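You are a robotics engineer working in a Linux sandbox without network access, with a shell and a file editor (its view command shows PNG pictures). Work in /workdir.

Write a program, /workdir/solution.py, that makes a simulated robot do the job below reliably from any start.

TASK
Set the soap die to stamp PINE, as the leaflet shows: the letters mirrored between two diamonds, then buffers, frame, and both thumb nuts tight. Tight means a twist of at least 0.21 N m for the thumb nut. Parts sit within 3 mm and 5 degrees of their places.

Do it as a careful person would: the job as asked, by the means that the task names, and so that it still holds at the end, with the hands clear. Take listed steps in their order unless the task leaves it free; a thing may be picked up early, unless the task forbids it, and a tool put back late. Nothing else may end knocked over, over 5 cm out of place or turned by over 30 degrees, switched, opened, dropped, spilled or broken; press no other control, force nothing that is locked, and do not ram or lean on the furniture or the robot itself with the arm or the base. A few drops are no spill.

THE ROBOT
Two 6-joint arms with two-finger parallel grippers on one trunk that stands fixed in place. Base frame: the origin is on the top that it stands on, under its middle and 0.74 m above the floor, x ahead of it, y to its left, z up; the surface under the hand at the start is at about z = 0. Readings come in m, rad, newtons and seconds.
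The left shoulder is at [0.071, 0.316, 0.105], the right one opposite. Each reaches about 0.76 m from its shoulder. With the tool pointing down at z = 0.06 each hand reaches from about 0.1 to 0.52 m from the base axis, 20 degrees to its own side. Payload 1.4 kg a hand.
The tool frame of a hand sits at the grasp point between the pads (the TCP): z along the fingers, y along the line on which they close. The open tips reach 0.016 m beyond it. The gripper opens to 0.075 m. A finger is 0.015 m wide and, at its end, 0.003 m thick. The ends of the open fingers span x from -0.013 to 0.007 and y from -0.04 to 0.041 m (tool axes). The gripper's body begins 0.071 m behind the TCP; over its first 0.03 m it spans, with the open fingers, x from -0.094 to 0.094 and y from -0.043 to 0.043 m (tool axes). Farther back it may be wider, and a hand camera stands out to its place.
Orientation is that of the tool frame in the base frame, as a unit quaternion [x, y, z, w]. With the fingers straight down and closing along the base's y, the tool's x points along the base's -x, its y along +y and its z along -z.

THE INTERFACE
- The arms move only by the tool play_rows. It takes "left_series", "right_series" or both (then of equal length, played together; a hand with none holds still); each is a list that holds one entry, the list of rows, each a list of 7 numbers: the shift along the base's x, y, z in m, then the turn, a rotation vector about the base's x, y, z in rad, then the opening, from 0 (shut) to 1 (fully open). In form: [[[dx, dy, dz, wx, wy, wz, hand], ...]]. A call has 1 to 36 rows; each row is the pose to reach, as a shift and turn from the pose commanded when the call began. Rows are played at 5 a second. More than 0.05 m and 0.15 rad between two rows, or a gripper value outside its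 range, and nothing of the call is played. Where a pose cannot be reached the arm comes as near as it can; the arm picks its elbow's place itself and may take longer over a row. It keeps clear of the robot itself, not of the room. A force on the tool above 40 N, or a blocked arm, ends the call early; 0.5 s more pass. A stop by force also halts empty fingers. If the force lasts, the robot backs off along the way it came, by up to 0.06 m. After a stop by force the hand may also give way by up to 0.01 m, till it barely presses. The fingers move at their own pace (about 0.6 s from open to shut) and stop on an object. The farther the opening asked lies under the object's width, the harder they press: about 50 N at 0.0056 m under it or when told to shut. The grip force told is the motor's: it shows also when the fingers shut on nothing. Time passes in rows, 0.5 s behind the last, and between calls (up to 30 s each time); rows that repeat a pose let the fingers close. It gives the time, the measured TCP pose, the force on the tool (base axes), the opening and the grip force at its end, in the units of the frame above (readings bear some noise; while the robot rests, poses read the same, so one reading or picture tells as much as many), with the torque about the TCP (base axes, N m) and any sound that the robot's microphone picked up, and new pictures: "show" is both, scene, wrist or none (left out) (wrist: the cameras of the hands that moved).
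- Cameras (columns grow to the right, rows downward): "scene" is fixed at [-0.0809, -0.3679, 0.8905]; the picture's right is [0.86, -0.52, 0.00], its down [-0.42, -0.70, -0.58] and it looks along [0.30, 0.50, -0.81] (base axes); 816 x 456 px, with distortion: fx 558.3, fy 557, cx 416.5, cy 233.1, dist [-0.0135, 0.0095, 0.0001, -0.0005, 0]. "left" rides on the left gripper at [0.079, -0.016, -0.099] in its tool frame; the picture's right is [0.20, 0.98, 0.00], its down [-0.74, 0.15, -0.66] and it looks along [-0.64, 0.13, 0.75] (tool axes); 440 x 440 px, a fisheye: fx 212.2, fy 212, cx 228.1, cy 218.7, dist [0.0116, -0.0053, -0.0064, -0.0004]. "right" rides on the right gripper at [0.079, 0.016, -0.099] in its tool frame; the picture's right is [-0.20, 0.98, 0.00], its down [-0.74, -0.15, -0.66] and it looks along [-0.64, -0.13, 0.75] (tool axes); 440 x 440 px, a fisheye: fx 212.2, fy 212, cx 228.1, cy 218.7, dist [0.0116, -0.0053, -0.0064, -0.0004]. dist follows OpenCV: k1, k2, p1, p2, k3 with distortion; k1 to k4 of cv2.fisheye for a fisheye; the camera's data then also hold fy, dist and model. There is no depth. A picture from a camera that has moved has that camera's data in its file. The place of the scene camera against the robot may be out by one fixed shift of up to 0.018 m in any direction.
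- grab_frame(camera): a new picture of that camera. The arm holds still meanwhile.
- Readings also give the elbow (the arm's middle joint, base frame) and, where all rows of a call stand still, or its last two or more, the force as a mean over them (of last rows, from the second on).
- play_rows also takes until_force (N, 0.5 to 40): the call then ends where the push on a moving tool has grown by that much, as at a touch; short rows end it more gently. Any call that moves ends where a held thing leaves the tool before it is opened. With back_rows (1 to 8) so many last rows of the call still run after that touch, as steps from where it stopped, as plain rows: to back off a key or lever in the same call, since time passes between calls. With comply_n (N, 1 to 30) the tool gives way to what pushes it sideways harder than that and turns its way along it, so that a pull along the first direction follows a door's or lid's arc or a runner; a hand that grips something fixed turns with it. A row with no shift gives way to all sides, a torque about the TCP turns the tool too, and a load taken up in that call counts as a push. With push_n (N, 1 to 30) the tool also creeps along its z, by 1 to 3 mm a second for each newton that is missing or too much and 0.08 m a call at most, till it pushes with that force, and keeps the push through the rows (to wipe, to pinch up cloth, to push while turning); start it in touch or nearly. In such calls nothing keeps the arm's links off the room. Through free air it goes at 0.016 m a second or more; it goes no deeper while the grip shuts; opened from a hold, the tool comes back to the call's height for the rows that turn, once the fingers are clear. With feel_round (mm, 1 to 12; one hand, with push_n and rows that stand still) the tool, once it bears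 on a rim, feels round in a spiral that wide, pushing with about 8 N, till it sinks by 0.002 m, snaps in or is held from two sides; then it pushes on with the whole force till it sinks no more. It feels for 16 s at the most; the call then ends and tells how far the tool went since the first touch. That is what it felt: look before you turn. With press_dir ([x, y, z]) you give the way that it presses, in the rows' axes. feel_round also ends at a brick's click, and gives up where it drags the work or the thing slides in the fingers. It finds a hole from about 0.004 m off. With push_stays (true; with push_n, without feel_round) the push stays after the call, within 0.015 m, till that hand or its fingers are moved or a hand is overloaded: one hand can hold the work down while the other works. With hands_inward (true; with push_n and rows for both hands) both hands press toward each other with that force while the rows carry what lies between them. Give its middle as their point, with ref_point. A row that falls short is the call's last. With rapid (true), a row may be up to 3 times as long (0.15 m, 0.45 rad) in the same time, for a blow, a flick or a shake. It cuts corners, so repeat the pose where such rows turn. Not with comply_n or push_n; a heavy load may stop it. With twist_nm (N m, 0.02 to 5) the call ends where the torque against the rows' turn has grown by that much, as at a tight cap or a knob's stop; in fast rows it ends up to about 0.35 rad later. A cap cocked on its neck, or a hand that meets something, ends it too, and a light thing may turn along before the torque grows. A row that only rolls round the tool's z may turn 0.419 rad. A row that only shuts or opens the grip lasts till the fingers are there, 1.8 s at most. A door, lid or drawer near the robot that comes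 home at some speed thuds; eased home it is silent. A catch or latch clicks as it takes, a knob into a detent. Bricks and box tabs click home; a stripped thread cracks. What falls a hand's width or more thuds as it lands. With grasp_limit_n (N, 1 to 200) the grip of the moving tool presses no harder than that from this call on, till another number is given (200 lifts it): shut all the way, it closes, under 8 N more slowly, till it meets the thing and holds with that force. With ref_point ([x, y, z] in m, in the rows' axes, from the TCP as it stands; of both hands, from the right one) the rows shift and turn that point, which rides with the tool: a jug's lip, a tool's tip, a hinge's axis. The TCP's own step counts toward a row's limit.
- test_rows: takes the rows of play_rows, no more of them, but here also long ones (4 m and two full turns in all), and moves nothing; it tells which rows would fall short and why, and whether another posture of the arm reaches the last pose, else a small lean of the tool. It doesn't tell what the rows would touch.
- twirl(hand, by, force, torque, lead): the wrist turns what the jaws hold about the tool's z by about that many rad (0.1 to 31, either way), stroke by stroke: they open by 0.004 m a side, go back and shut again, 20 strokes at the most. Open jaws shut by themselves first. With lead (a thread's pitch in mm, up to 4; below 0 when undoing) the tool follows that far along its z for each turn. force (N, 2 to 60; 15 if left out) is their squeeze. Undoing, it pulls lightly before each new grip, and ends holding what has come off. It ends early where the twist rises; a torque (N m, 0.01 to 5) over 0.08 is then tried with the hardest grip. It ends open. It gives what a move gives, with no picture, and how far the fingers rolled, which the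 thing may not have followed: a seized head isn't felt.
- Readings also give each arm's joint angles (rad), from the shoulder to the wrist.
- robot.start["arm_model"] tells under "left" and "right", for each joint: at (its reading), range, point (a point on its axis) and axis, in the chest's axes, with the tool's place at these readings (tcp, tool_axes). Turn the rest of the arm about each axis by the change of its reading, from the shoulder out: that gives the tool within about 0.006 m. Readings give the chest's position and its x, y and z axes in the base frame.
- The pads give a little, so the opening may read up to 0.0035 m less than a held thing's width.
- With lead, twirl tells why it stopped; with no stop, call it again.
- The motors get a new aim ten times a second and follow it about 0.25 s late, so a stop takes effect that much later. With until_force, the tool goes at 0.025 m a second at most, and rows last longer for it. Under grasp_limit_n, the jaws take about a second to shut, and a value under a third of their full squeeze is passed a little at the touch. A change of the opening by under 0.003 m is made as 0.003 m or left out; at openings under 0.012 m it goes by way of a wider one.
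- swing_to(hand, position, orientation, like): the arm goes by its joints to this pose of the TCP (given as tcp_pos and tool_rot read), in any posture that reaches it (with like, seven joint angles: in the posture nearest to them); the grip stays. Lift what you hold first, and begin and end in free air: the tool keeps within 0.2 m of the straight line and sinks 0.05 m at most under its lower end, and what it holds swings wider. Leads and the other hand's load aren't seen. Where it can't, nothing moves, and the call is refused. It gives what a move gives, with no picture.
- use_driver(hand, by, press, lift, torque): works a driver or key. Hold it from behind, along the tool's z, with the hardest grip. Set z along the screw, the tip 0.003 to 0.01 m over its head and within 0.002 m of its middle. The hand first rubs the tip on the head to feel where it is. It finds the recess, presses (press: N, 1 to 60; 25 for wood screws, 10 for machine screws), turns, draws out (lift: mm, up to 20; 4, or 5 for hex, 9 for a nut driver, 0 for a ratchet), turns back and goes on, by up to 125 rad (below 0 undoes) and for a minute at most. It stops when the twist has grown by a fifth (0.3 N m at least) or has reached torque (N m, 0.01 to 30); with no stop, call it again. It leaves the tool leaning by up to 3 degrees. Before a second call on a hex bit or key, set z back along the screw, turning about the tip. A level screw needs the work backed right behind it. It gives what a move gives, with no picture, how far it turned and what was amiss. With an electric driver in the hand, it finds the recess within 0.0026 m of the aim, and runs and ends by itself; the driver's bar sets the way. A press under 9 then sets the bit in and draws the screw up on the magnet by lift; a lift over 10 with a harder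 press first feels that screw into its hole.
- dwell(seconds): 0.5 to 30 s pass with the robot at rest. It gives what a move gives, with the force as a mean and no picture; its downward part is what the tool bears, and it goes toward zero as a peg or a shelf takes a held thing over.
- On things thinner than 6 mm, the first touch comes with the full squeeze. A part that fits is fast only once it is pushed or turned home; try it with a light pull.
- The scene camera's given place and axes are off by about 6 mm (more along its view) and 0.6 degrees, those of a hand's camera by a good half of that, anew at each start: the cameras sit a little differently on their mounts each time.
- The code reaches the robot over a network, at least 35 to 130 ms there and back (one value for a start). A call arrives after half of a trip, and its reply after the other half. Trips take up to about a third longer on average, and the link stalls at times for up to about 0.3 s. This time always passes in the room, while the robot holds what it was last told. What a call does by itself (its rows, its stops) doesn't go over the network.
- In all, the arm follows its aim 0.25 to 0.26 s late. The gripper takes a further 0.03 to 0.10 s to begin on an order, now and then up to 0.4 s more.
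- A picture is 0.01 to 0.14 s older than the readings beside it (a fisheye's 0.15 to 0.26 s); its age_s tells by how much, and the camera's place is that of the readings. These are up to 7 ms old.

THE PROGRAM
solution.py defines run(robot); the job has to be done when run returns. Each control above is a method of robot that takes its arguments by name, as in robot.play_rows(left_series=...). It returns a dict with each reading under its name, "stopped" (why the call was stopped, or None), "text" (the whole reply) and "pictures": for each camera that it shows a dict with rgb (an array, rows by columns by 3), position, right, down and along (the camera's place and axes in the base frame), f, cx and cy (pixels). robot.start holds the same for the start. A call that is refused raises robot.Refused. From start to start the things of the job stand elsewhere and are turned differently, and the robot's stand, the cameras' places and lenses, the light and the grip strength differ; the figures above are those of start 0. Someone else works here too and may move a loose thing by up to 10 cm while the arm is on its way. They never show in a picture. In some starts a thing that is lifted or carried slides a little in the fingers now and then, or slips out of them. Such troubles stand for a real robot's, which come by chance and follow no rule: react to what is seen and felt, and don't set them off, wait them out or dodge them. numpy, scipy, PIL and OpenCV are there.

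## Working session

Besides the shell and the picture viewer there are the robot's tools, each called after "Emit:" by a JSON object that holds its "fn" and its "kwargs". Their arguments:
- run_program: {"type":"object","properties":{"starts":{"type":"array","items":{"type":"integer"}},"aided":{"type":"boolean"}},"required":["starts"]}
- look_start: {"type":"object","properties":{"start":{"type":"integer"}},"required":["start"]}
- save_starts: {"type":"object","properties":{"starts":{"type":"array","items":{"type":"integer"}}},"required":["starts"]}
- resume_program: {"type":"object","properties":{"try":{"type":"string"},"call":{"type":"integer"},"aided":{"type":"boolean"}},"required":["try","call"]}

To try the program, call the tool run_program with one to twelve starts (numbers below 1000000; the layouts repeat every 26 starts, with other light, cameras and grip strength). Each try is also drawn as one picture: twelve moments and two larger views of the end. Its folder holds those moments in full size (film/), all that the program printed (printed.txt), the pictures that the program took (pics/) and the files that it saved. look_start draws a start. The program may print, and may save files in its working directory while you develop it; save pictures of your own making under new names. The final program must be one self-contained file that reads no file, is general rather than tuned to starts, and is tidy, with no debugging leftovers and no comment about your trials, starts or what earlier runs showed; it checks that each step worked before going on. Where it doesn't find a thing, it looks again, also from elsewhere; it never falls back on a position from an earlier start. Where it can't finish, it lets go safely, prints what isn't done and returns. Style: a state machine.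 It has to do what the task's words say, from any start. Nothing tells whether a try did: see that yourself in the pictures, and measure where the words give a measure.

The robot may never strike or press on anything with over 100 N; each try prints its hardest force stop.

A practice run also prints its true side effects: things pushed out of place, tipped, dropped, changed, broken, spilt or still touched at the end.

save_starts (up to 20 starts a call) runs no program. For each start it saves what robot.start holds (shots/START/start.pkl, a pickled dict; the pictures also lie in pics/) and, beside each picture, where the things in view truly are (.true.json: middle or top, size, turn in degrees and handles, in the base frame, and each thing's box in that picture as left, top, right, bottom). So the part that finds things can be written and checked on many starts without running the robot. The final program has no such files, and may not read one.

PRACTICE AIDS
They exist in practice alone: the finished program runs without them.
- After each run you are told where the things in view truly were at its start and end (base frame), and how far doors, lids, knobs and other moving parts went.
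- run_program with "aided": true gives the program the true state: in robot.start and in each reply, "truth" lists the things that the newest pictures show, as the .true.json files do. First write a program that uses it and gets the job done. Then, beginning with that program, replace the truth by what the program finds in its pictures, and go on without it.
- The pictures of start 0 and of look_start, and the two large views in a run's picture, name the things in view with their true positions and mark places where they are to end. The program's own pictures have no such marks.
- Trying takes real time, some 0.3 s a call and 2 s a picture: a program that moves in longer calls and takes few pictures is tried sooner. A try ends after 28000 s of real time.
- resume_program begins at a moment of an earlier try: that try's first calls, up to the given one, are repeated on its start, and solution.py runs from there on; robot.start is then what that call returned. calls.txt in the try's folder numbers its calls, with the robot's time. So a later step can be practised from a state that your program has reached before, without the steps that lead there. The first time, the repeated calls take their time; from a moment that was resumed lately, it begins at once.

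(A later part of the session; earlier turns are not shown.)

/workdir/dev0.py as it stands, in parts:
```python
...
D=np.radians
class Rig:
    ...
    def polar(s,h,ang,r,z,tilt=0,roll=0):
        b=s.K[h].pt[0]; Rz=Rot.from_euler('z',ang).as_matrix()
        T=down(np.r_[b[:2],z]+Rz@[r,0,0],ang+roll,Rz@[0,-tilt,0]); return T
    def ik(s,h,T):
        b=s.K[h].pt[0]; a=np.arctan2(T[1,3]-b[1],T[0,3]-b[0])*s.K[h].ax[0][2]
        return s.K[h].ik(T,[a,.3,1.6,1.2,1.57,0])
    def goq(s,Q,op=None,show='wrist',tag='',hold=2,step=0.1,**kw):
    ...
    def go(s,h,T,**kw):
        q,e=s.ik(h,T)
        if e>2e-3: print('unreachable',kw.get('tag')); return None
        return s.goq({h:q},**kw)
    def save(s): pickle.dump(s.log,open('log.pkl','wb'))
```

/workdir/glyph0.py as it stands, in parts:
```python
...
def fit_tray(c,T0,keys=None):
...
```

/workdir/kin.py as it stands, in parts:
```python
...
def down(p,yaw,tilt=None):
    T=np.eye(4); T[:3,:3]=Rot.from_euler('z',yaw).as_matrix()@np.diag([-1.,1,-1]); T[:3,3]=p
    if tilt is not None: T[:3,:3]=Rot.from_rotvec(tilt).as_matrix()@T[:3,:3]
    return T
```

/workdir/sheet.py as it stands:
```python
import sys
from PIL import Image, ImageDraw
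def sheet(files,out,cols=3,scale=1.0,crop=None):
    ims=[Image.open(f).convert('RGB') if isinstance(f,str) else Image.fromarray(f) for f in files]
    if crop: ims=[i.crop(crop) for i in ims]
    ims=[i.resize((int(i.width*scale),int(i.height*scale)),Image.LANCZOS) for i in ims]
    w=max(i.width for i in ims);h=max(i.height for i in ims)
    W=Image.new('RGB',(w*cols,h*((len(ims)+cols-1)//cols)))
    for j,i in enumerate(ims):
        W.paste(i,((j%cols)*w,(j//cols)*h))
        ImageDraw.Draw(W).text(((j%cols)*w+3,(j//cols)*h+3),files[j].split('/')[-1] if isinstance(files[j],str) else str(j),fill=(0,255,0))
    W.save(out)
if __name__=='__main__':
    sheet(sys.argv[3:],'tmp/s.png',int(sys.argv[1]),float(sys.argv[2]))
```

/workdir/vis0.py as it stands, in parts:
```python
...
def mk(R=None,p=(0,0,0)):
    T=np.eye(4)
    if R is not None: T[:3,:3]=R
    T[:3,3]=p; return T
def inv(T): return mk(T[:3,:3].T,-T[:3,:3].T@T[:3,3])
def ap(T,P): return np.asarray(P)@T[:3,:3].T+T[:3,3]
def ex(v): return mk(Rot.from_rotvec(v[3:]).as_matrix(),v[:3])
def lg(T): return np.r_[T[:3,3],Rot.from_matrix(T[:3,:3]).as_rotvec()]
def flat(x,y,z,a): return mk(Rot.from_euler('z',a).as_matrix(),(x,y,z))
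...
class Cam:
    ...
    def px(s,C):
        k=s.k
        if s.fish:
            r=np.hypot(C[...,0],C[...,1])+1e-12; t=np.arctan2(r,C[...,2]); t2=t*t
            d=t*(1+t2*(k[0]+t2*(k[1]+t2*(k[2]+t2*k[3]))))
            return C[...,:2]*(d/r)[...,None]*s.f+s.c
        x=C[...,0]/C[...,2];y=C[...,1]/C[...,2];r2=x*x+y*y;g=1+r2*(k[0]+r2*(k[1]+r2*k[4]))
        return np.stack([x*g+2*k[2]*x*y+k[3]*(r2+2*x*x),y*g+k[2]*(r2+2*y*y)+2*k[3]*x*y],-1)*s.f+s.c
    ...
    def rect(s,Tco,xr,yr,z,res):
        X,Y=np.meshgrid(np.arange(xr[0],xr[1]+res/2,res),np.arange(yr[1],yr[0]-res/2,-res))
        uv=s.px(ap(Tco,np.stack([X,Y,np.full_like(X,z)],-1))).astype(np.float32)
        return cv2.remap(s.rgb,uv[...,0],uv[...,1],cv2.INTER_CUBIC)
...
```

Emit:
{"fn": "run_program", "kwargs": {"starts": [1,14], "aided": true}}

```text
start 1: the program ran to its end; ended at 10 s after 3 calls; force stops 0; side effects: none; picture: runs/005_start1/film.png
truly, at the start (base frame, m): letter n type block middle [0.196, 0.075, 0.019], turned -99.0 degrees; diamond type block middle [0.185, 0.02, 0.019], turned -104.0 degrees; letter p type block middle [0.173, -0.035, 0.019], turned 76.0 degrees; letter e type block middle [0.246, 0.007, 0.019], turned -106.0 degrees; letter i type block middle [0.234, -0.048, 0.019], turned -101.0 degrees; diamond type block middle [0.295, -0.061, 0.019], turned -98.0 degrees; die frame middle [0.237, -0.646, 0.017], turned -100.0 degrees; rubber buffer middle [0.002, -0.502, 0.014], turned -65.0 degrees; rubber buffer middle [0.026, -0.553, 0.014], turned -65.0 degrees; thumb nut middle [0.05, -0.603, 0.016], turned -65.0 degrees; thumb nut middle [0.074, -0.654, 0.016], turned -65.0 degrees; soap die leaflet middle [0.474, -0.398, 0.133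], turned -101.0 degrees; tall cup middle [0.57, 0.25, 0.048], turned -90.0 degrees; letter h type block middle [0.306, -0.006, 0.019], turned -105.0 degrees; letter t type block middle [0.318, 0.049, 0.019], turned 79.0 degrees; type tray middle [0.246, 0.007, 0.006], turned -102.0 degrees
truly, at the end (base frame, m): letter n type block middle [0.196, 0.075, 0.019], turned -99.0 degrees; diamond type block middle [0.185, 0.02, 0.019], turned -104.0 degrees; letter p type block middle [0.173, -0.035, 0.019], turned 76.0 degrees; letter e type block middle [0.246, 0.007, 0.019], turned -106.0 degrees; letter i type block middle [0.234, -0.048, 0.019], turned -101.0 degrees; diamond type block middle [0.295, -0.061, 0.019], turned -98.0 degrees; die frame middle [0.237, -0.646, 0.017], turned -100.0 degrees; rubber buffer middle [0.002, -0.502, 0.014], turned -65.0 degrees; rubber buffer middle [0.026, -0.553, 0.014], turned -65.0 degrees; thumb nut middle [0.05, -0.603, 0.016], turned -65.0 degrees; thumb nut middle [0.074, -0.654, 0.016], turned -65.0 degrees; letter h type block middle [0.306, -0.006, 0.019], turned -105.0 degrees; type tray middle [0.246, 0.007, 0.006], turned -102.0 degrees; letter l type block middle [0.257, 0.062, 0.019], turned -100.0 degrees; letter t type block middle [0.318, 0.049, 0.019], turned 79.0 degrees; tall cup middle [0.57, 0.25, 0.048], turned -90.0 degrees

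start 14: the program ran to its end; ended at 9 s after 3 calls; force stops 0; side effects: none; picture: runs/005_start14/film.png
truly, at the start (base frame, m): letter n type block middle [0.119, 0.074, 0.019], turned -25.0 degrees; diamond type block middle [0.168, 0.047, 0.019], turned -30.0 degrees; letter p type block middle [0.218, 0.021, 0.019], turned 150.0 degrees; letter e type block middle [0.198, 0.102, 0.019], turned -32.0 degrees; letter i type block middle [0.247, 0.076, 0.019], turned -27.0 degrees; diamond type block middle [0.276, 0.13, 0.019], turned -24.0 degrees; die frame middle [0.636, -0.33, 0.017], turned -51.0 degrees; rubber buffer middle [0.37, -0.349, 0.014], turned 46.0 degrees; rubber buffer middle [0.421, -0.354, 0.014], turned -58.0 degrees; thumb nut middle [0.491, -0.382, 0.016], turned -12.0 degrees; thumb nut middle [0.546, -0.393, 0.016], turned -12.0 degrees; peg board middle [0.463, -0.376, 0.008], turned -12.0 degrees; letter h type block middle [0.227, 0.157, 0.019], turned -31.0 degrees; letter t type block middle [0.177, 0.183, 0.019], turned 153.0 degrees; frame rest middle [0.636, -0.33, 0.007], turned -51.0 degrees; tall cup middle [0.226, 0.509, 0.048], turned -45.0 degrees
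truly, at the end (base frame, m): letter n type block middle [0.119, 0.074, 0.019], turned -25.0 degrees; diamond type block middle [0.168, 0.047, 0.019], turned -30.0 degrees; letter p type block middle [0.218, 0.021, 0.019], turned 150.0 degrees; letter e type block middle [0.198, 0.102, 0.019], turned -32.0 degrees; letter i type block middle [0.247, 0.076, 0.019], turned -27.0 degrees; diamond type block middle [0.276, 0.13, 0.019], turned -24.0 degrees; die frame middle [0.636, -0.33, 0.017], turned -51.0 degrees; rubber buffer middle [0.37, -0.349, 0.014], turned 46.0 degrees; rubber buffer middle [0.421, -0.354, 0.014], turned -58.0 degrees; thumb nut middle [0.491, -0.382, 0.016], turned -12.0 degrees; thumb nut middle [0.546, -0.393, 0.016], turned -12.0 degrees; tall cup middle [0.226, 0.509, 0.048], turned -45.0 degrees; letter t type block middle [0.177, 0.183, 0.019], turned 153.0 degrees; letter h type block middle [0.227, 0.157, 0.019], turned -31.0 degrees; type tray middle [0.198, 0.102, 0.006], turned -28.0 degrees; letter l type block middle [0.148, 0.128, 0.019], turned -26.0 degrees
```

```bash
cd /workdir; ls runs/005_start1/pics | grep png | tr '\n' ' '; python3 sheet.py 6 0.72 $(ls runs/005_start1/pics/*{left,right}.png runs/005_start14/pics/*{left,right}.png | grep -v 000_)
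```

```text
000_left.png 000_right.png 000_scene.png 001_left.png 001_right.png 001_scene.png 002_left.png 002_right.png 002_scene.png 003_left.png 003_right.png 
```

View /workdir/tmp/s.png

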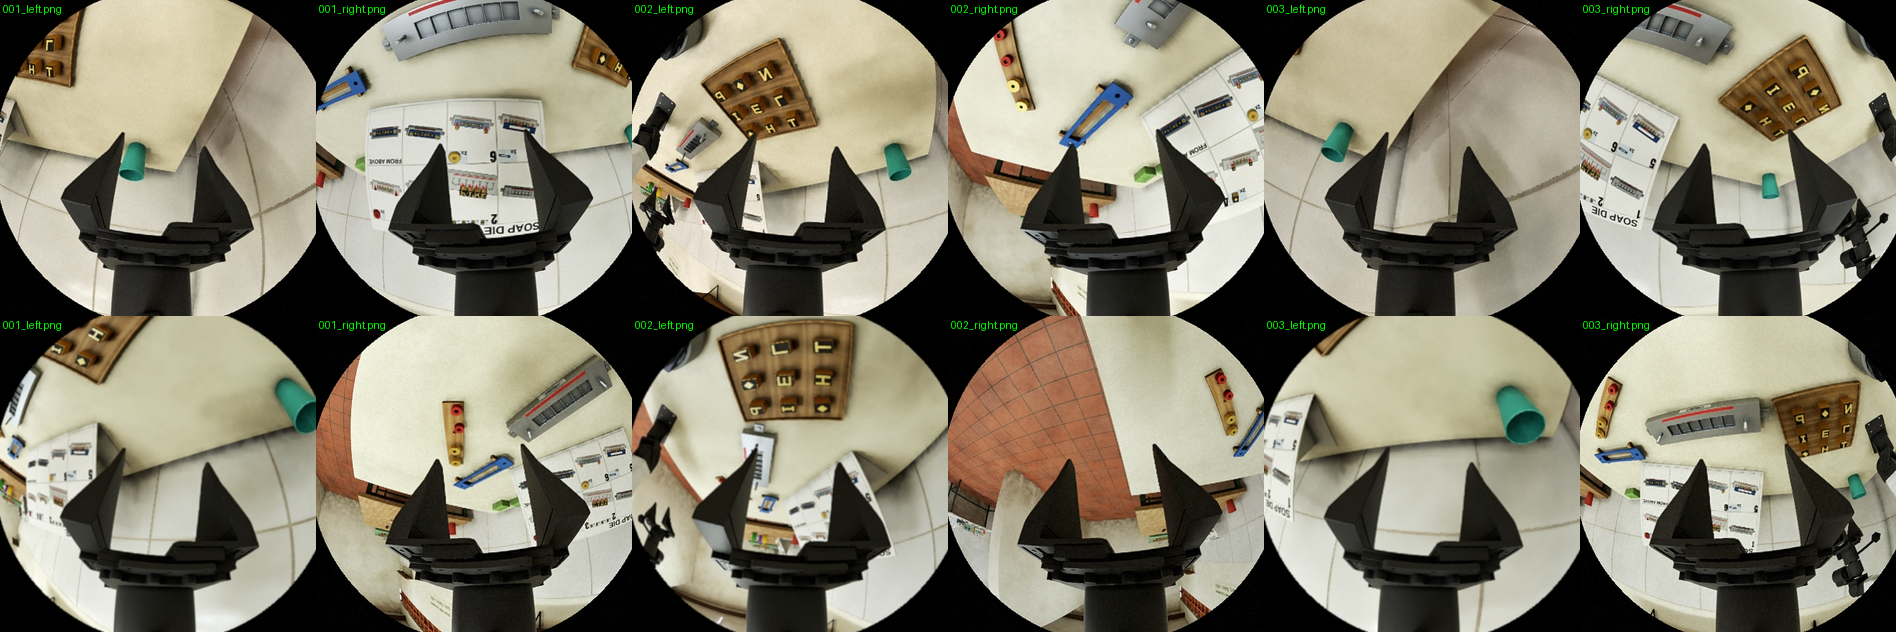

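```bash
cd /workdir; cat > tmp/t3.py <<'E'
import sys; sys.path.insert(0,'/workdir')
from glyph0 import *; from sheet import sheet; from kin import *
L={t:(h,T,r) for t,h,T,r in pickle.load(open('runs/004_start0/log.pkl','rb'))}
s=pickle.load(open('shots/0/start.pkl','rb')); K=Kin(s['arm_model']['left'],np.array(s['chest position']))
Ttray=flat(.303,.431,0,np.radians(-67)); obs=[]
X0=mk(Rot.from_rotvec(np.radians([-34.41,-28.01,74.69])).as_matrix(),[.079,-.016,-.0992])
Q=lambda r:np.array(r['left_joint angles'])[[0,1,3,4,5,6]]
for t in L:
    if L[t][0]!='left': continue
    r=L[t][2]; c=Cam(r['pictures']['left']); F=K.fk(Q(r))
    print(t,'fk-vs-read',np.round((F[:3,3]-r['left_tcp_pos'])*1e3,1),'cam',np.round(lg(inv(F@X0)@c.T)*[1e3,1e3,1e3,57.3,57.3,57.3],2), 'dq',np.round(np.degrees(Q(r)-K.ik(L[t][1],Q(r))[0]),2))
    if t.startswith('tray'): obs.append((Q(r),fit_tray(c,inv(c.T)@Ttray)[0]))
def res(v):
    o=[v[:6]/.1,v[6:9]/.004,v[9:12]/.006]
    for q,T in obs: o.append(lg(inv(Ttray)@K.fk(q+v[:6])@X0@ex(v[6:12])@T)/([.001]*3+[.005]*3))
    return np.concatenate(o)
r=least_squares(res,np.zeros(12)); v=r.x; print(np.degrees(v[:6]).round(2),v[6:9]*1e3,np.degrees(v[9:])); print(r.fun[12:].reshape(-1,6).round(1))
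Td=flat(.305,.18,0,np.radians(-88)); ims=[]
for t in ['die0','die1','die3','die4','die7','die8']:
    r=L[t][2]; c=Cam(r['pictures']['left']); Tc=K.fk(Q(r)+v[:6])@X0@ex(v[6:12])
    im=c.rect(inv(Tc)@Td,(-.17,.17),(-.07,.07),.02,.0004); im[::50,:]//=2; im[:,25::50]//=2; ims.append(im)
sheet(ims,'tmp/s.png',2)
pickle.dump({t:K.fk(Q(L[t][2])+v[:6])@X0@ex(v[6:12]) for t in L if L[t][0]=='left'},open('tmp/cams0.pkl','wb'))
E
python3 tmp/t3.py
```

```text
tray0 fk-vs-read [-0.3  0.2  0.2] cam [ 0.01  0.01  0.44 -0.02 -0.08 -0.08] dq [-0.1  -0.16  0.03 -0.19  0.01 -0.1 ]
tray1 fk-vs-read [-0.6 -0.4 -0.1] cam [-0.04  0.24  0.51 -0.05 -0.03 -0.12] dq [ 0.59 -0.46 -0.67  0.58  0.01 -0.24]
tray2 fk-vs-read [-0.3 -0.5 -0.2] cam [-1.    0.51  0.09  0.16 -0.05 -0.14] dq [ 0.32  1.03 -0.78  0.58  0.13 -0.39]
tray3 fk-vs-read [0.3 0.1 0.3] cam [-0.97  0.16  0.47  0.21  0.05  0.01] dq [ 0.26 -0.37 -0.89  0.66  0.13 -0.27]
tray4 fk-vs-read [0.2 0.1 0.6] cam [ 0.11  0.02  0.32  0.13 -0.06 -0.15] dq [-0.23 -0.29  0.52 -0.55  0.02  0.28]
tray5 fk-vs-read [0.2 0.  0.3] cam [-0.06 -0.74 -0.47 -0.04 -0.02 -0.08] dq [-0.29  0.42 -0.45  0.12 -0.1   0.18]
die0 fk-vs-read [-0.   0.3  0.1] cam [-0.08  0.01 -0.22 -0.05 -0.14 -0.06] dq [-0.05 -0.97  1.16 -0.8  -0.21 -0.11]
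die1 fk-vs-read [-0.4 -0.2  0.4] cam [ 0.01  0.27  0.47  0.   -0.01 -0.1 ] dq [ 0.2  -1.17  1.12 -0.15 -0.21  0.19]
die2 fk-vs-read [-0.2 -0.1  0.2] cam [-0.05  0.34  0.22  0.02 -0.03 -0.09] dq [ 0.35  0.33 -0.28  0.15  0.01  0.46]
die3 fk-vs-read [-0.  -0.  -0.2] cam [ 0.08  0.28 -0.2   0.03 -0.06 -0.14] dq [-0.04 -1.12  1.36 -0.96 -0.27 -0.22]
die4 fk-vs-read [0.1 0.1 0.2] cam [ 0.04  0.27  0.4   0.14 -0.02  0.02] dq [ 0.31  0.39 -0.41 -0.29  0.18 -0.34]
die5 fk-vs-read [ 0.1 -0.   0.1] cam [-0.24  0.22  0.56  0.14 -0.03 -0.07] dq [ 0.31 -0.6  -0.32  0.15  0.18 -0.34]
die6 fk-vs-read [ 0.2 -0.1  0.4] cam [ 0.22 -0.07  0.26  0.11  0.03 -0.17] dq [-0.1  -0.62  0.58 -0.27  0.13  0.35]
die7 fk-vs-read [-0.2 -0.5 -0.1] cam [-0.51 -0.65 -1.03  0.03  0.15 -0.01] dq [-0.2   0.52 -0.37  0.16 -0.1   0.51]
die8 fk-vs-read [ 0.4 -0.   0.4] cam [-0.46 -0.5  -0.09 -0.01 -0.02 -0.01] dq [-0.31 -0.52 -0.36  0.27  0.01  0.28]
op3 fk-vs-read [-0.   0.4  0. ] cam [-0.33  0.14  0.    0.   -0.13 -0.14] dq [ 0.24  0.25  0.3  -0.12  0.13 -0.34]
op0 fk-vs-read [-0.   0.3  0. ] cam [-0.23  0.16  0.01  0.02 -0.12 -0.12] dq [ 0.24  0.25  0.3  -0.12  0.13 -0.34]
leaf fk-vs-read [0.2 0.2 0.3] cam [ 0.13 -0.2  -0.34  0.04 -0.07 -0.1 ] dq [-0.13  0.69 -0.65  0.65 -0.17  0.66]
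[-2.14  0.82 -0.92  0.24 -2.42  6.08] [-1.4272121  -1.4999347  -5.95857435] [-0.17582749  0.22421096  0.20491684]
[[ 0.9 -0.9 -0.7 -0.8 -0.1 -0.2]
 [-1.3 -0.9 -1.1 -1.   1.8  1.1]
 [-0.2 -0.1  0.7  1.3 -0.2  0.3]
 [-0.8  0.7  0.9  1.8  0.2  0.1]
 [ 0.3 -0.4 -0.4 -0.2  1.7 -0.3]
 [ 1.1  1.   0.3 -0.8 -2.  -0.9]]
```

View /workdir/tmp/s.png

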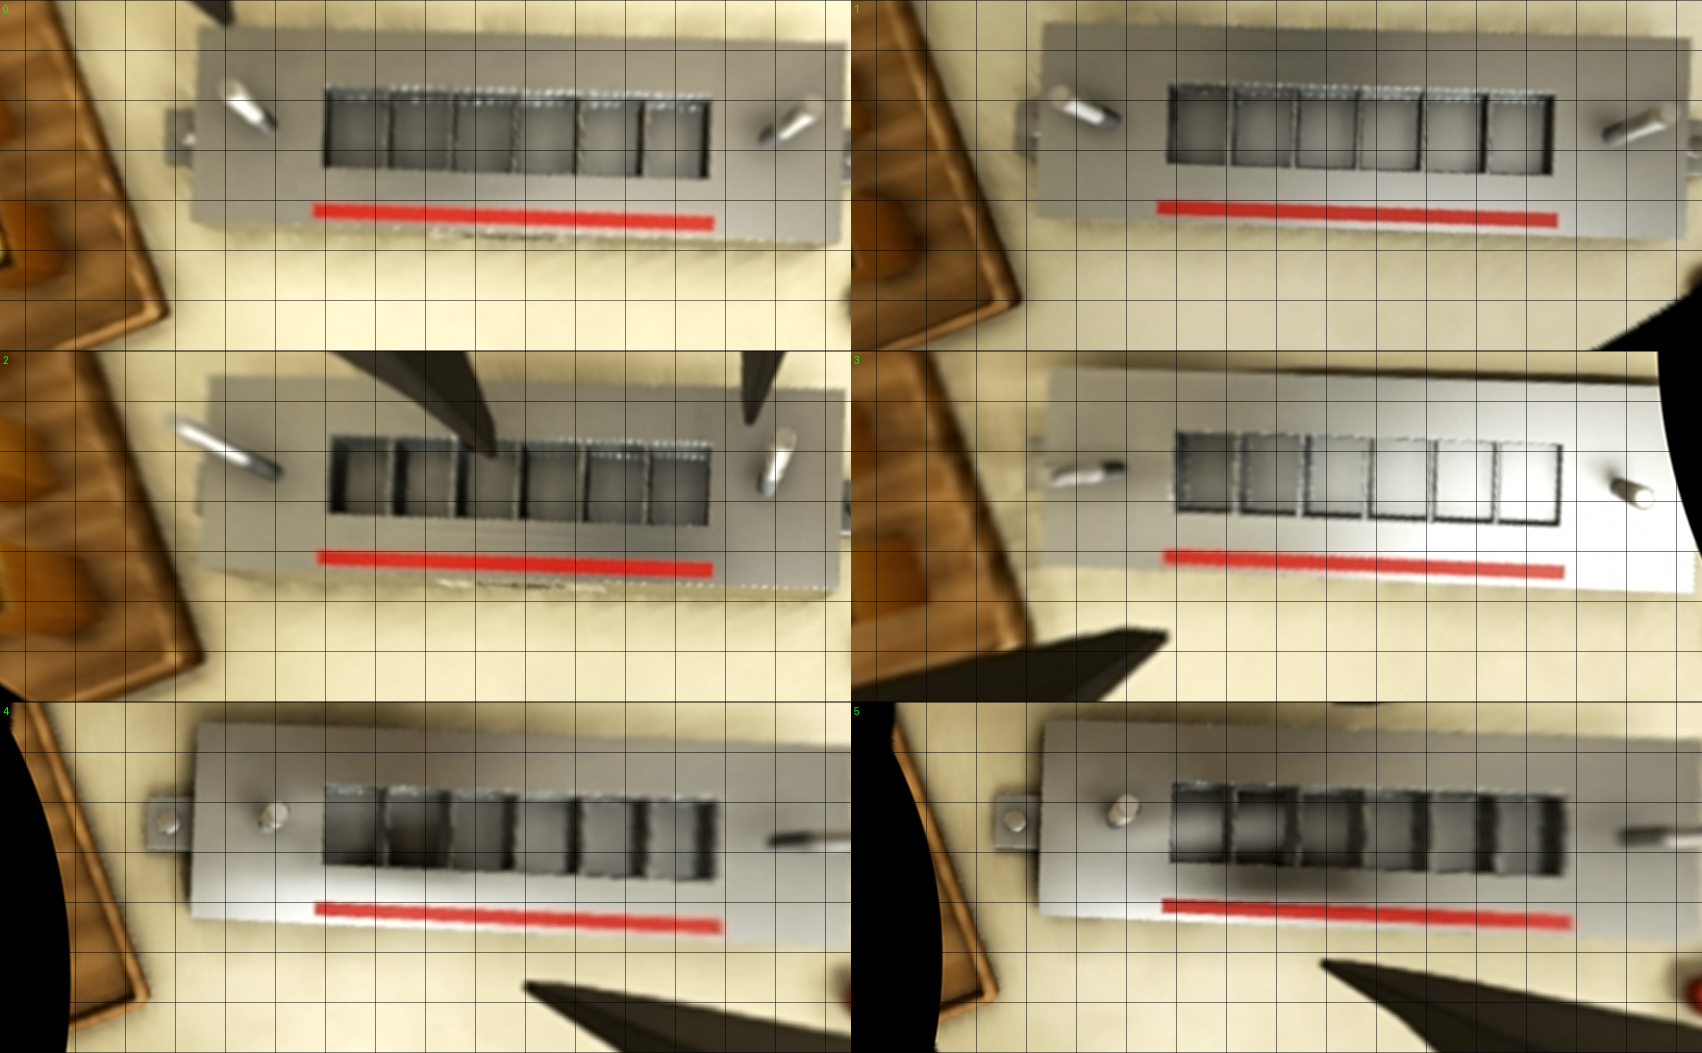

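```bash
cd /workdir; cat > edge0.py <<'E'
from vis0 import *
def channels(c):
    if not hasattr(c,'ch'):
        f=c.rgb.astype(np.float32); R,G,B=f[...,0],f[...,1],f[...,2]
        c.ch=np.dstack([G,R-G,(R+G)/2-B,B-R])
        c.ok=cv2.erode((cv2.GaussianBlur(f.max(2),(0,0),.7)>6).astype(np.uint8),np.ones((5,5),np.uint8))
    return c.ch
def line(a,b,n,ch,pol,step=.003,trim=.0015):
    a,b=np.array(a,float),np.array(b,float);l=np.linalg.norm(b-a);t=(b-a)/l
    k=max(2,int(round((l-2*trim)/step))+1);s=np.linspace(trim,l-trim,k)
    return np.hstack([a+s[:,None]*t,np.tile(np.r_[t,n,ch,pol],(k,1))])
DIE=dict(L=.13,Wf=.040,Wb=.040,sx=.08,sy0=-.036,sy1=-.031,px=.077,py0=-.016,py1=.016,pitch=.026,z=.02)
def die_model(d=DIE):
    z=d['z'];E=[];N=[]
    def add(name,*a,**k): m=line(*a,**k);E.append(m);N.extend([name]*len(m))
    add('sy0',(-d['sx'],d['sy0'],z),(d['sx'],d['sy0'],z),(0,-1,0),1,-1)
    add('sy1',(-d['sx'],d['sy1'],z),(d['sx'],d['sy1'],z),(0,1,0),1,-1)
    add('Wb',(-d['L'],d['Wb'],z),(d['L'],d['Wb'],z),(0,1,0),2,1)
    add('Wf',(-d['L'],-d['Wf'],z),(d['L'],-d['Wf'],z),(0,-1,0),2,1)
    add('py0',(-d['px'],d['py0'],z),(d['px'],d['py0'],z),(0,-1,0),0,1)
    add('py1',(-d['px'],d['py1'],z),(d['px'],d['py1'],z),(0,1,0),0,1)
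    for s in (-1,1):
        add('sx',(s*d['sx'],d['sy0'],z),(s*d['sx'],d['sy1'],z),(s,0,0),1,-1,step=.0004,trim=.0017)
        add('L',(s*d['L'],-d['Wf'],z),(s*d['L'],d['Wb'],z),(s,0,0),2,1)
        add('px',(s*d['px'],d['py0'],z),(s*d['px'],d['py1'],z),(s,0,0),0,1,step=.002)
    return np.vstack(E),np.array(N)
def measure(c,T,M,reach):
    ch=channels(c); uv=c.px(ap(T,M[:,:3])); t=c.px(ap(T,M[:,:3]+1e-4*M[:,3:6]))-uv; t/=np.linalg.norm(t,axis=1)[:,None]
    n=np.stack([t[:,1],-t[:,0]],1); n*=np.sign((n*(c.px(ap(T,M[:,:3]+1e-4*M[:,6:9]))-uv)).sum(1))[:,None]
    s=np.arange(-reach-1.5,reach+1.51,.5); prof=0; ok=True
    for k in (-1,0,1):
        g=(uv[:,None]+s[None,:,None]*n[:,None]+k*t[:,None]).astype(np.float32)
        prof=prof+cv2.remap(ch,g[...,0],g[...,1],cv2.INTER_CUBIC)[np.arange(len(M)),:,M[:,9].astype(int)]/3
    g=uv.astype(np.float32); ok=cv2.remap(c.ok,g[None,:,0],g[None,:,1],cv2.INTER_NEAREST)[0]>0
    d=prof[:,2:]-prof[:,:-2]; d=(d[:,2:]+2*d[:,1:-1]+d[:,:-2])/4; s=s[2:-2]
    d=np.where(M[:,10:11]==0,np.abs(d),d*M[:,10:11])
    peak=(d[:,1:-1]>=d[:,:-2])&(d[:,1:-1]>d[:,2:])
    i=np.argmax(np.where(peak,d[:,1:-1],0)*np.exp(-.5*(s[1:-1]/reach)**2),1)+1; j=np.arange(len(M))
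    a,b,e=d[j,i-1],d[j,i],d[j,i+1]; off=s[i]+.5*np.clip(.5*(a-e)/np.minimum(a-2*b+e,-1e-6),-1,1)
    return uv+off[:,None]*n,n,np.where(ok&peak[j,i-1],b,0)
def fit_edges(c,T,M,reaches=(8,5,3,2,2),sig=(.01,.06),minc=4):
    T0=T
    for reach in reaches:
        f,n,st=measure(c,T,M,reach); w0=np.clip((st-minc)/6,0,1)
        for it in range(3):
            r=((c.px(ap(T,M[:,:3]))-f)*n).sum(1)
            J=np.stack([((c.px(ap(T@ex(v),M[:,:3]))-f)*n).sum(1)-r for v in np.eye(6)*1e-5],1)/1e-5
            k=max(reach*.6**it*.6,.5); w=w0/(1+(r/k)**2)**2/.5**2
            Pi=np.diag(1/np.repeat(sig,3)**2)
            T=T@ex(np.linalg.solve(J.T@(J*w[:,None])+Pi,-J.T@(w*r)-Pi@lg(inv(T0)@T)))
    return T,r,w0,f
def die_visible(T,M,N):
    cam=inv(T)[:3,3]; out=np.isin(N,['Wb','Wf','L'])
    return ~out|(((cam-M[:,:3])*M[:,6:9]).sum(1)<0)
def find_die(c,Tc):
    res=.002; xr,yr=(-.1,.7),(-.6,.6)
    im=c.rect(inv(Tc),xr,yr,.02,res).astype(float); R,G,B=im[...,0],im[...,1],im[...,2]
    red=((R>1.7*G)&(R>90)&(G<1.6*B+8)).astype(np.uint8); n,lab,st,_=cv2.connectedComponentsWithStats(red); best=None
    for i in range(1,n):
        if st[i,4]<80: continue
        y,x=np.nonzero(lab==i); P=np.c_[xr[0]+x*res,yr[1]-y*res]; m=P.mean(0); _,sv,V=np.linalg.svd(P-m,full_matrices=False); sv=sv/np.sqrt(len(P))*np.sqrt(12)
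        if not(.135<sv[0]<.185 and sv[1]<.012): continue
        u=V[0]*(-1 if V[0][1]>0 else 1); a=np.arctan2(u[1],u[0]); best=flat(m[0],m[1],0,a)@flat(0,.0335,0,0)
    return best
def draw(c,T,M,f=None,w=None,sc=3):
    im=cv2.resize(c.rgb,None,fx=sc,fy=sc,interpolation=cv2.INTER_CUBIC)
    for u in c.px(ap(T,M[:,:3])): cv2.circle(im,tuple(np.round((u+.5)*sc-.5).astype(int)),1,(0,255,0),-1)
    if f is not None:
        for u in f[w>0]: cv2.circle(im,tuple(np.round((u+.5)*sc-.5).astype(int)),1,(0,0,255),-1)
    return im
E
cat > tmp/t4.py <<'E'
import sys; sys.path.insert(0,'/workdir')
from edge0 import *; from sheet import sheet
L={t:(h,T,r) for t,h,T,r in pickle.load(open('runs/004_start0/log.pkl','rb'))}; C=pickle.load(open('tmp/cams0.pkl','rb'))
Td=find_die(Cam(L['die0'][2]['pictures']['left']),C['die0']); print(lg(Td)); M0,N0=die_model(); ims=[]
for t in ['die%d'%i for i in range(9)]:
    c=Cam(L[t][2]['pictures']['left']); T=inv(C[t])@Td; v=die_visible(T,M0,N0); M,N=M0[v],N0[v]
    T,r,w,f=fit_edges(c,T,M); print(t,np.round(lg(inv(Td)@C[t]@T)*[1e3,1e3,1e3,57.3,57.3,57.3],1),{str(k):float(np.round(np.median(r[(N==k)&(w>0)]),2)) for k in np.unique(N)})
    if t in('die1','die5','die8','die3'): ims.append(draw(c,T,M,f,w)[:850,150:1100])
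sheet(ims,'tmp/s.png',2)
E
python3 tmp/t4.py
```

```text
[ 0.3235      0.1446639   0.          0.          0.         -1.57079633]
die0 [ 0.4 -0.7  0.2 -0.2 -1.1 -0.2] {'L': 0.26, 'Wb': -0.12, 'px': -0.03, 'py0': 0.0, 'py1': 0.14, 'sx': -0.15, 'sy0': -0.3, 'sy1': -0.49}
die1 [-2.7  0.8  0.4  0.4 -1.2  0. ] {'L': 0.41, 'Wb': -0.05, 'px': -0.01, 'py0': -0.17, 'py1': -0.01, 'sx': -0.0, 'sy0': -0.23, 'sy1': -0.48}
die2 [-2.6 -0.5  1.4 -0.1 -1.2 -0. ] {'L': 0.22, 'Wb': -0.09, 'px': 0.01, 'py0': 0.06, 'py1': 0.1, 'sx': -0.03, 'sy0': -0.5, 'sy1': -0.56}
die3 [ 1.1  0.9 -0.2 -0.6 -1.4 -0.6] {'L': 0.5, 'Wb': -0.05, 'px': -0.05, 'py0': 0.04, 'py1': 0.1, 'sx': -0.01, 'sy0': -0.45, 'sy1': -0.63}
die4 [ 0.8  1.8  2.8 -1.2 -1.6  0.3] {'L': 0.03, 'Wb': -0.47, 'Wf': 0.1, 'px': 0.02, 'py0': -0.15, 'py1': -0.34, 'sx': 0.39, 'sy0': -0.56, 'sy1': -0.09}
die5 [ 0.4  2.1  2.3 -0.9 -1.7  0.2] {'L': -0.16, 'Wb': -0.38, 'Wf': 0.17, 'px': 0.12, 'py0': -0.16, 'py1': -0.28, 'sx': 0.29, 'sy0': -0.79, 'sy1': -0.03}
die6 [ 0.9 -0.5  1.  -0.1 -1.2 -0.5] {'L': 0.32, 'Wb': -0.14, 'px': -0.08, 'py0': 0.03, 'py1': 0.17, 'sx': -0.14, 'sy0': -0.37, 'sy1': -0.55}
die7 [ 1.1  0.1  0.6 -0.7 -1.5 -0.6] {'L': 0.18, 'Wb': -0.11, 'Wf': 0.08, 'px': -0.03, 'py0': -0.04, 'py1': 0.2, 'sx': 0.3, 'sy0': -0.33, 'sy1': -0.14}
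die8 [-0.6  1.6  0.7 -0.9 -1.5 -0.3] {'L': 0.25, 'Wb': -0.06, 'Wf': 0.08, 'px': 0.01, 'py0': -0.09, 'py1': -0.02, 'sx': 0.52, 'sy0': -0.44, 'sy1': -0.16}
```

View /workdir/tmp/s.png

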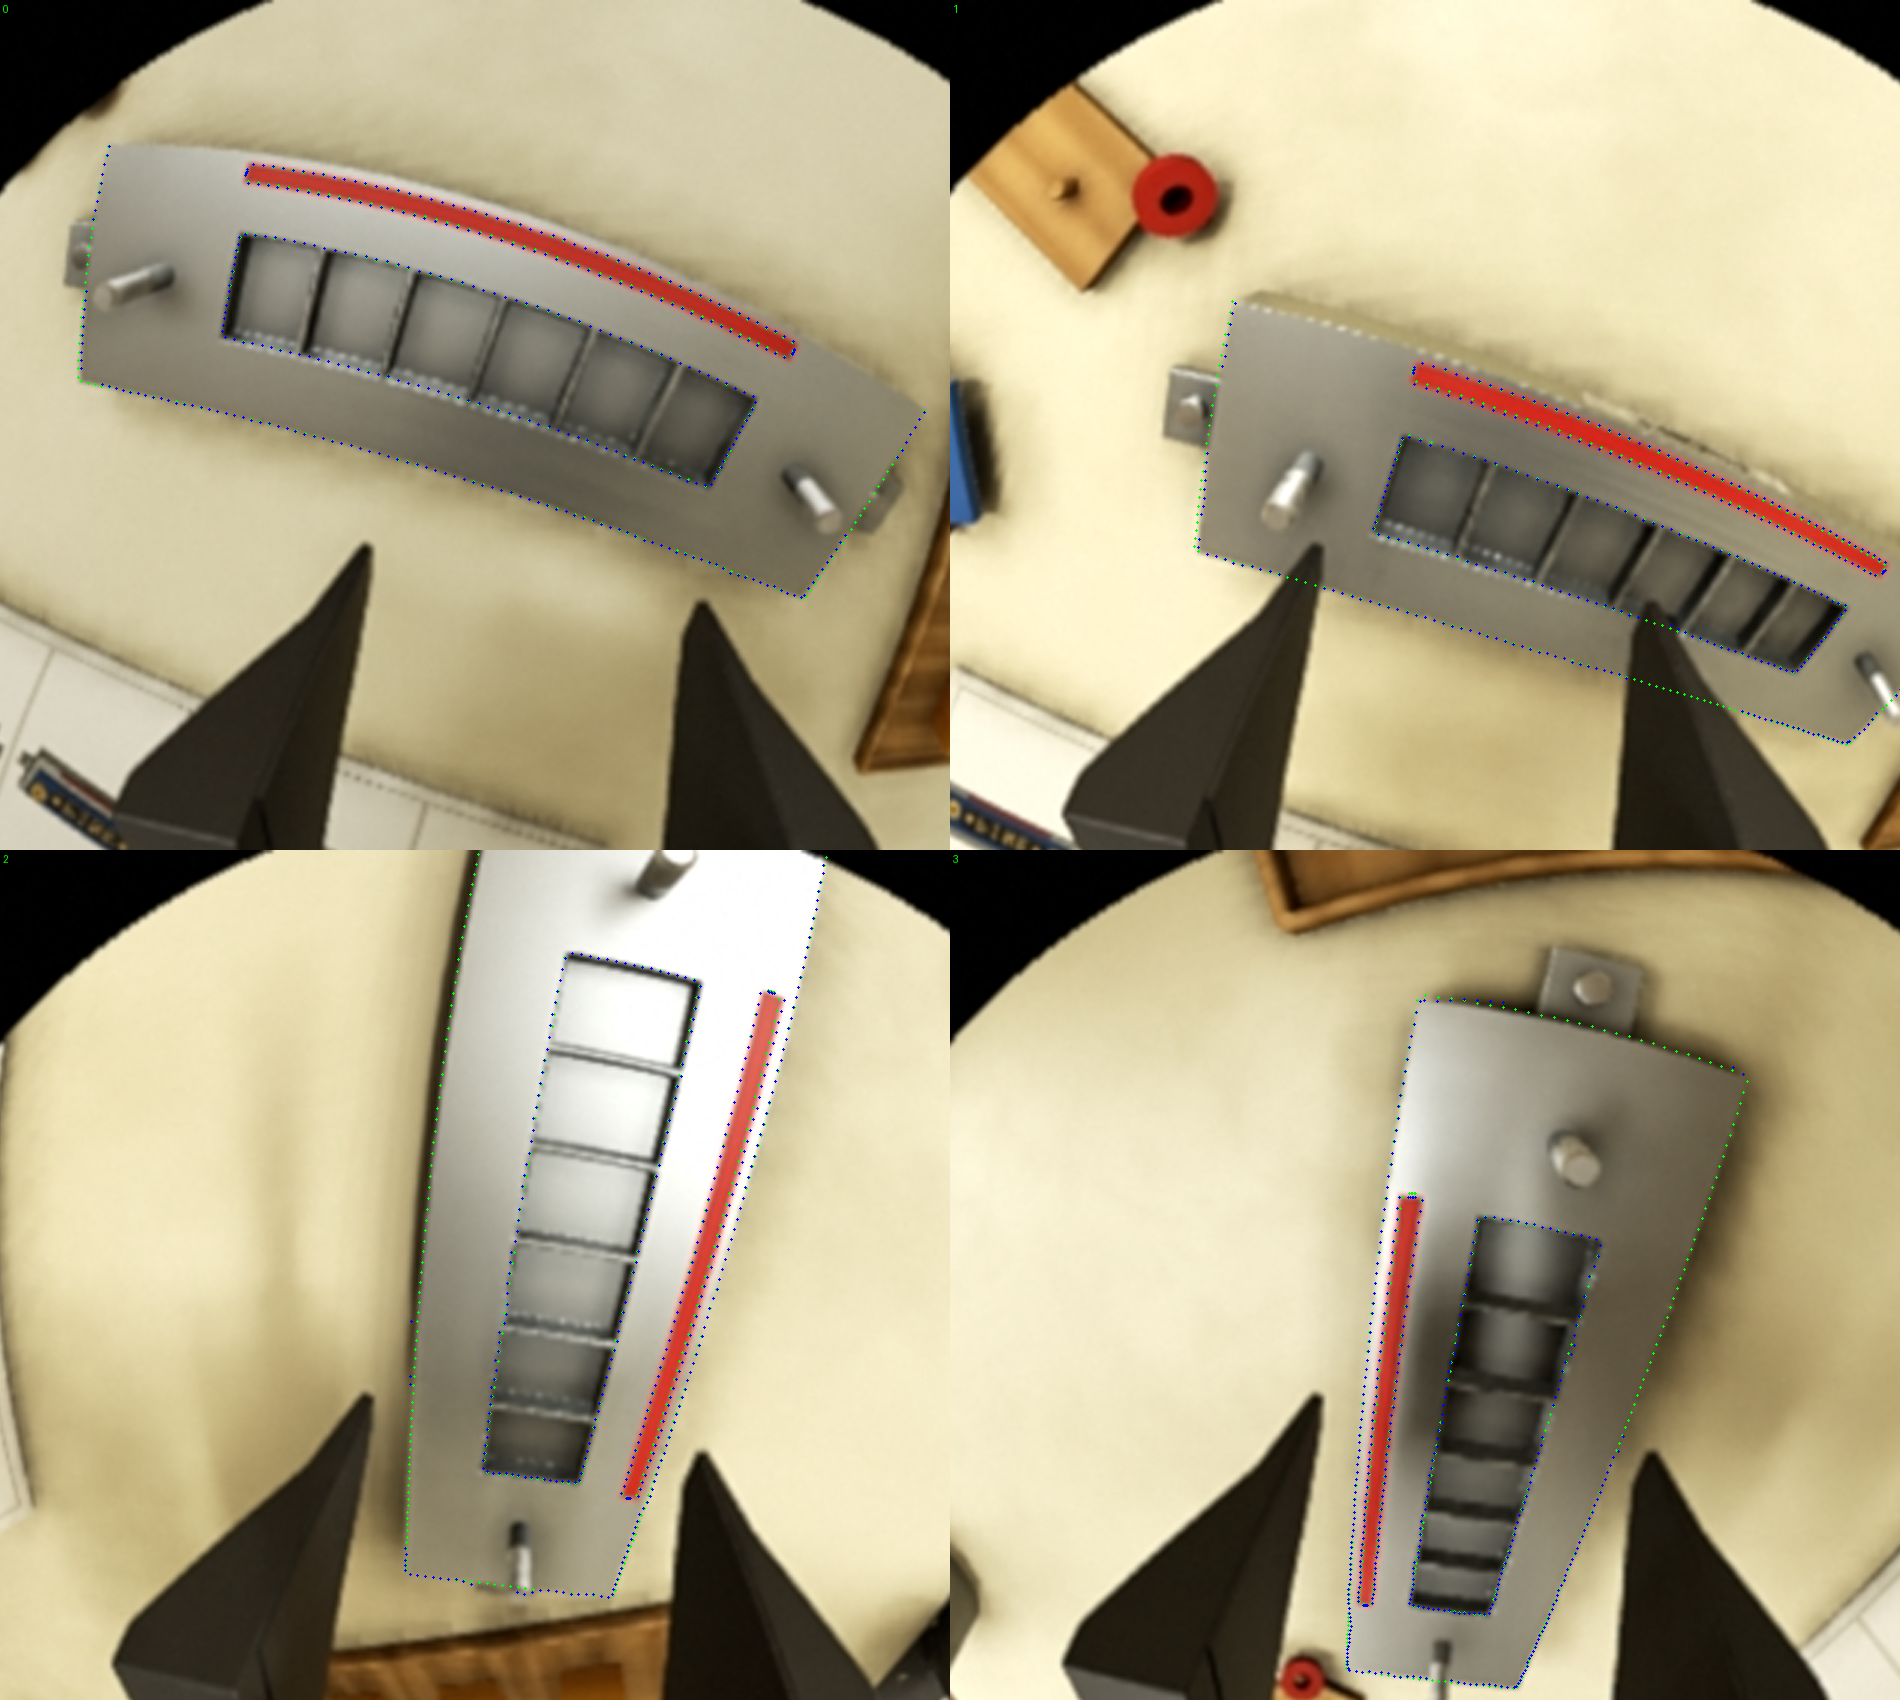

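```bash
cd /workdir
cat > solution.py <<'E'
import sys; sys.path.insert(0,'/workdir')
from dev0 import *
from edge0 import *
def run(robot):
    g=Rig(robot); rng=np.random.default_rng(1)
    Q=lambda h,a:g.ik(h,g.polar(h,D(a),.22,.17,D(8)))[0]
    found=[]
    for tag,al,ar in (('s0',0,0),('s1',-45,-50),('s2',20,45)):
        r=g.goq({'left':Q('left',al),'right':Q('right',ar)},tag=tag)
        for h in g.K:
            c=Cam(r['pictures'][h]); T=find_die(c,c.T)
            if T is not None: found.append((np.linalg.norm(T[:2,3]-c.T[:2,3]),T))
    g.goq({'left':Q('left',0),'right':Q('right',0)},tag='home',show=None)
    g.save()
    Td=min(found,key=lambda a:a[0])[1]; h='left' if Td[1,3]>0 else 'right'; a=lg(Td)[5]; print(h,lg(Td))
    g.log.append(('Td',h,Td,None))
    for k in range(24):
        yaw=a+D(90)+D([-90,-45,0,45,90,45,0,-45][k%8]+rng.uniform(-8,8))
        p=ap(Td,np.array([rng.uniform(-.09,.09),rng.uniform(-.03,.02),rng.uniform(.075,.12)]))
        g.go(h,down(p,yaw,np.r_[rng.uniform(-.15,.15,2),0]),tag='die%d'%k,op=[1,.4,0][k%3] if k<6 else 1)
    tr=[t for l in g.log if l[3] for t in l[3]['truth'] if t['name']=='type tray'][0]; g.log.append(('tray',h,tr,None))
    b=g.K[h].pt[0]; ang=np.arctan2(tr['centre'][1]-b[1],tr['centre'][0]-b[0]); rad=np.hypot(tr['centre'][1]-b[1],tr['centre'][0]-b[0])
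    g.goq({h:Q(h,np.degrees(ang))},tag='via',show=None)
    for k in range(12):
        roll=D([0,45,90,45,0,-45,-90,-45][k%8])
        g.go(h,g.polar(h,ang+rng.uniform(-.08,.08),min(rad,.4)+rng.uniform(-.02,.02),rng.uniform(.07,.1),rng.uniform(0,.2),roll),tag='tray%d'%k)
    g.go(h,g.polar(h,ang,.3,.1),tag='fr',show=None)
    q0=g.qc[h].copy()
    for k in list(range(1,9))+list(range(7,-9,-1))+list(range(-7,1)):
        g.goq({h:q0+k*D(np.array([.15,.3,.3,.3,.15,.15]))*[1,1,-1,1,1,1]},tag='f%d'%k,show=None)
    for k in range(3):
        r=robot.dwell(seconds=2); g.log.append(('dwell',[h],{h:g.qc[h]},r))
    g.save()
E
```

```text
(no output)
```

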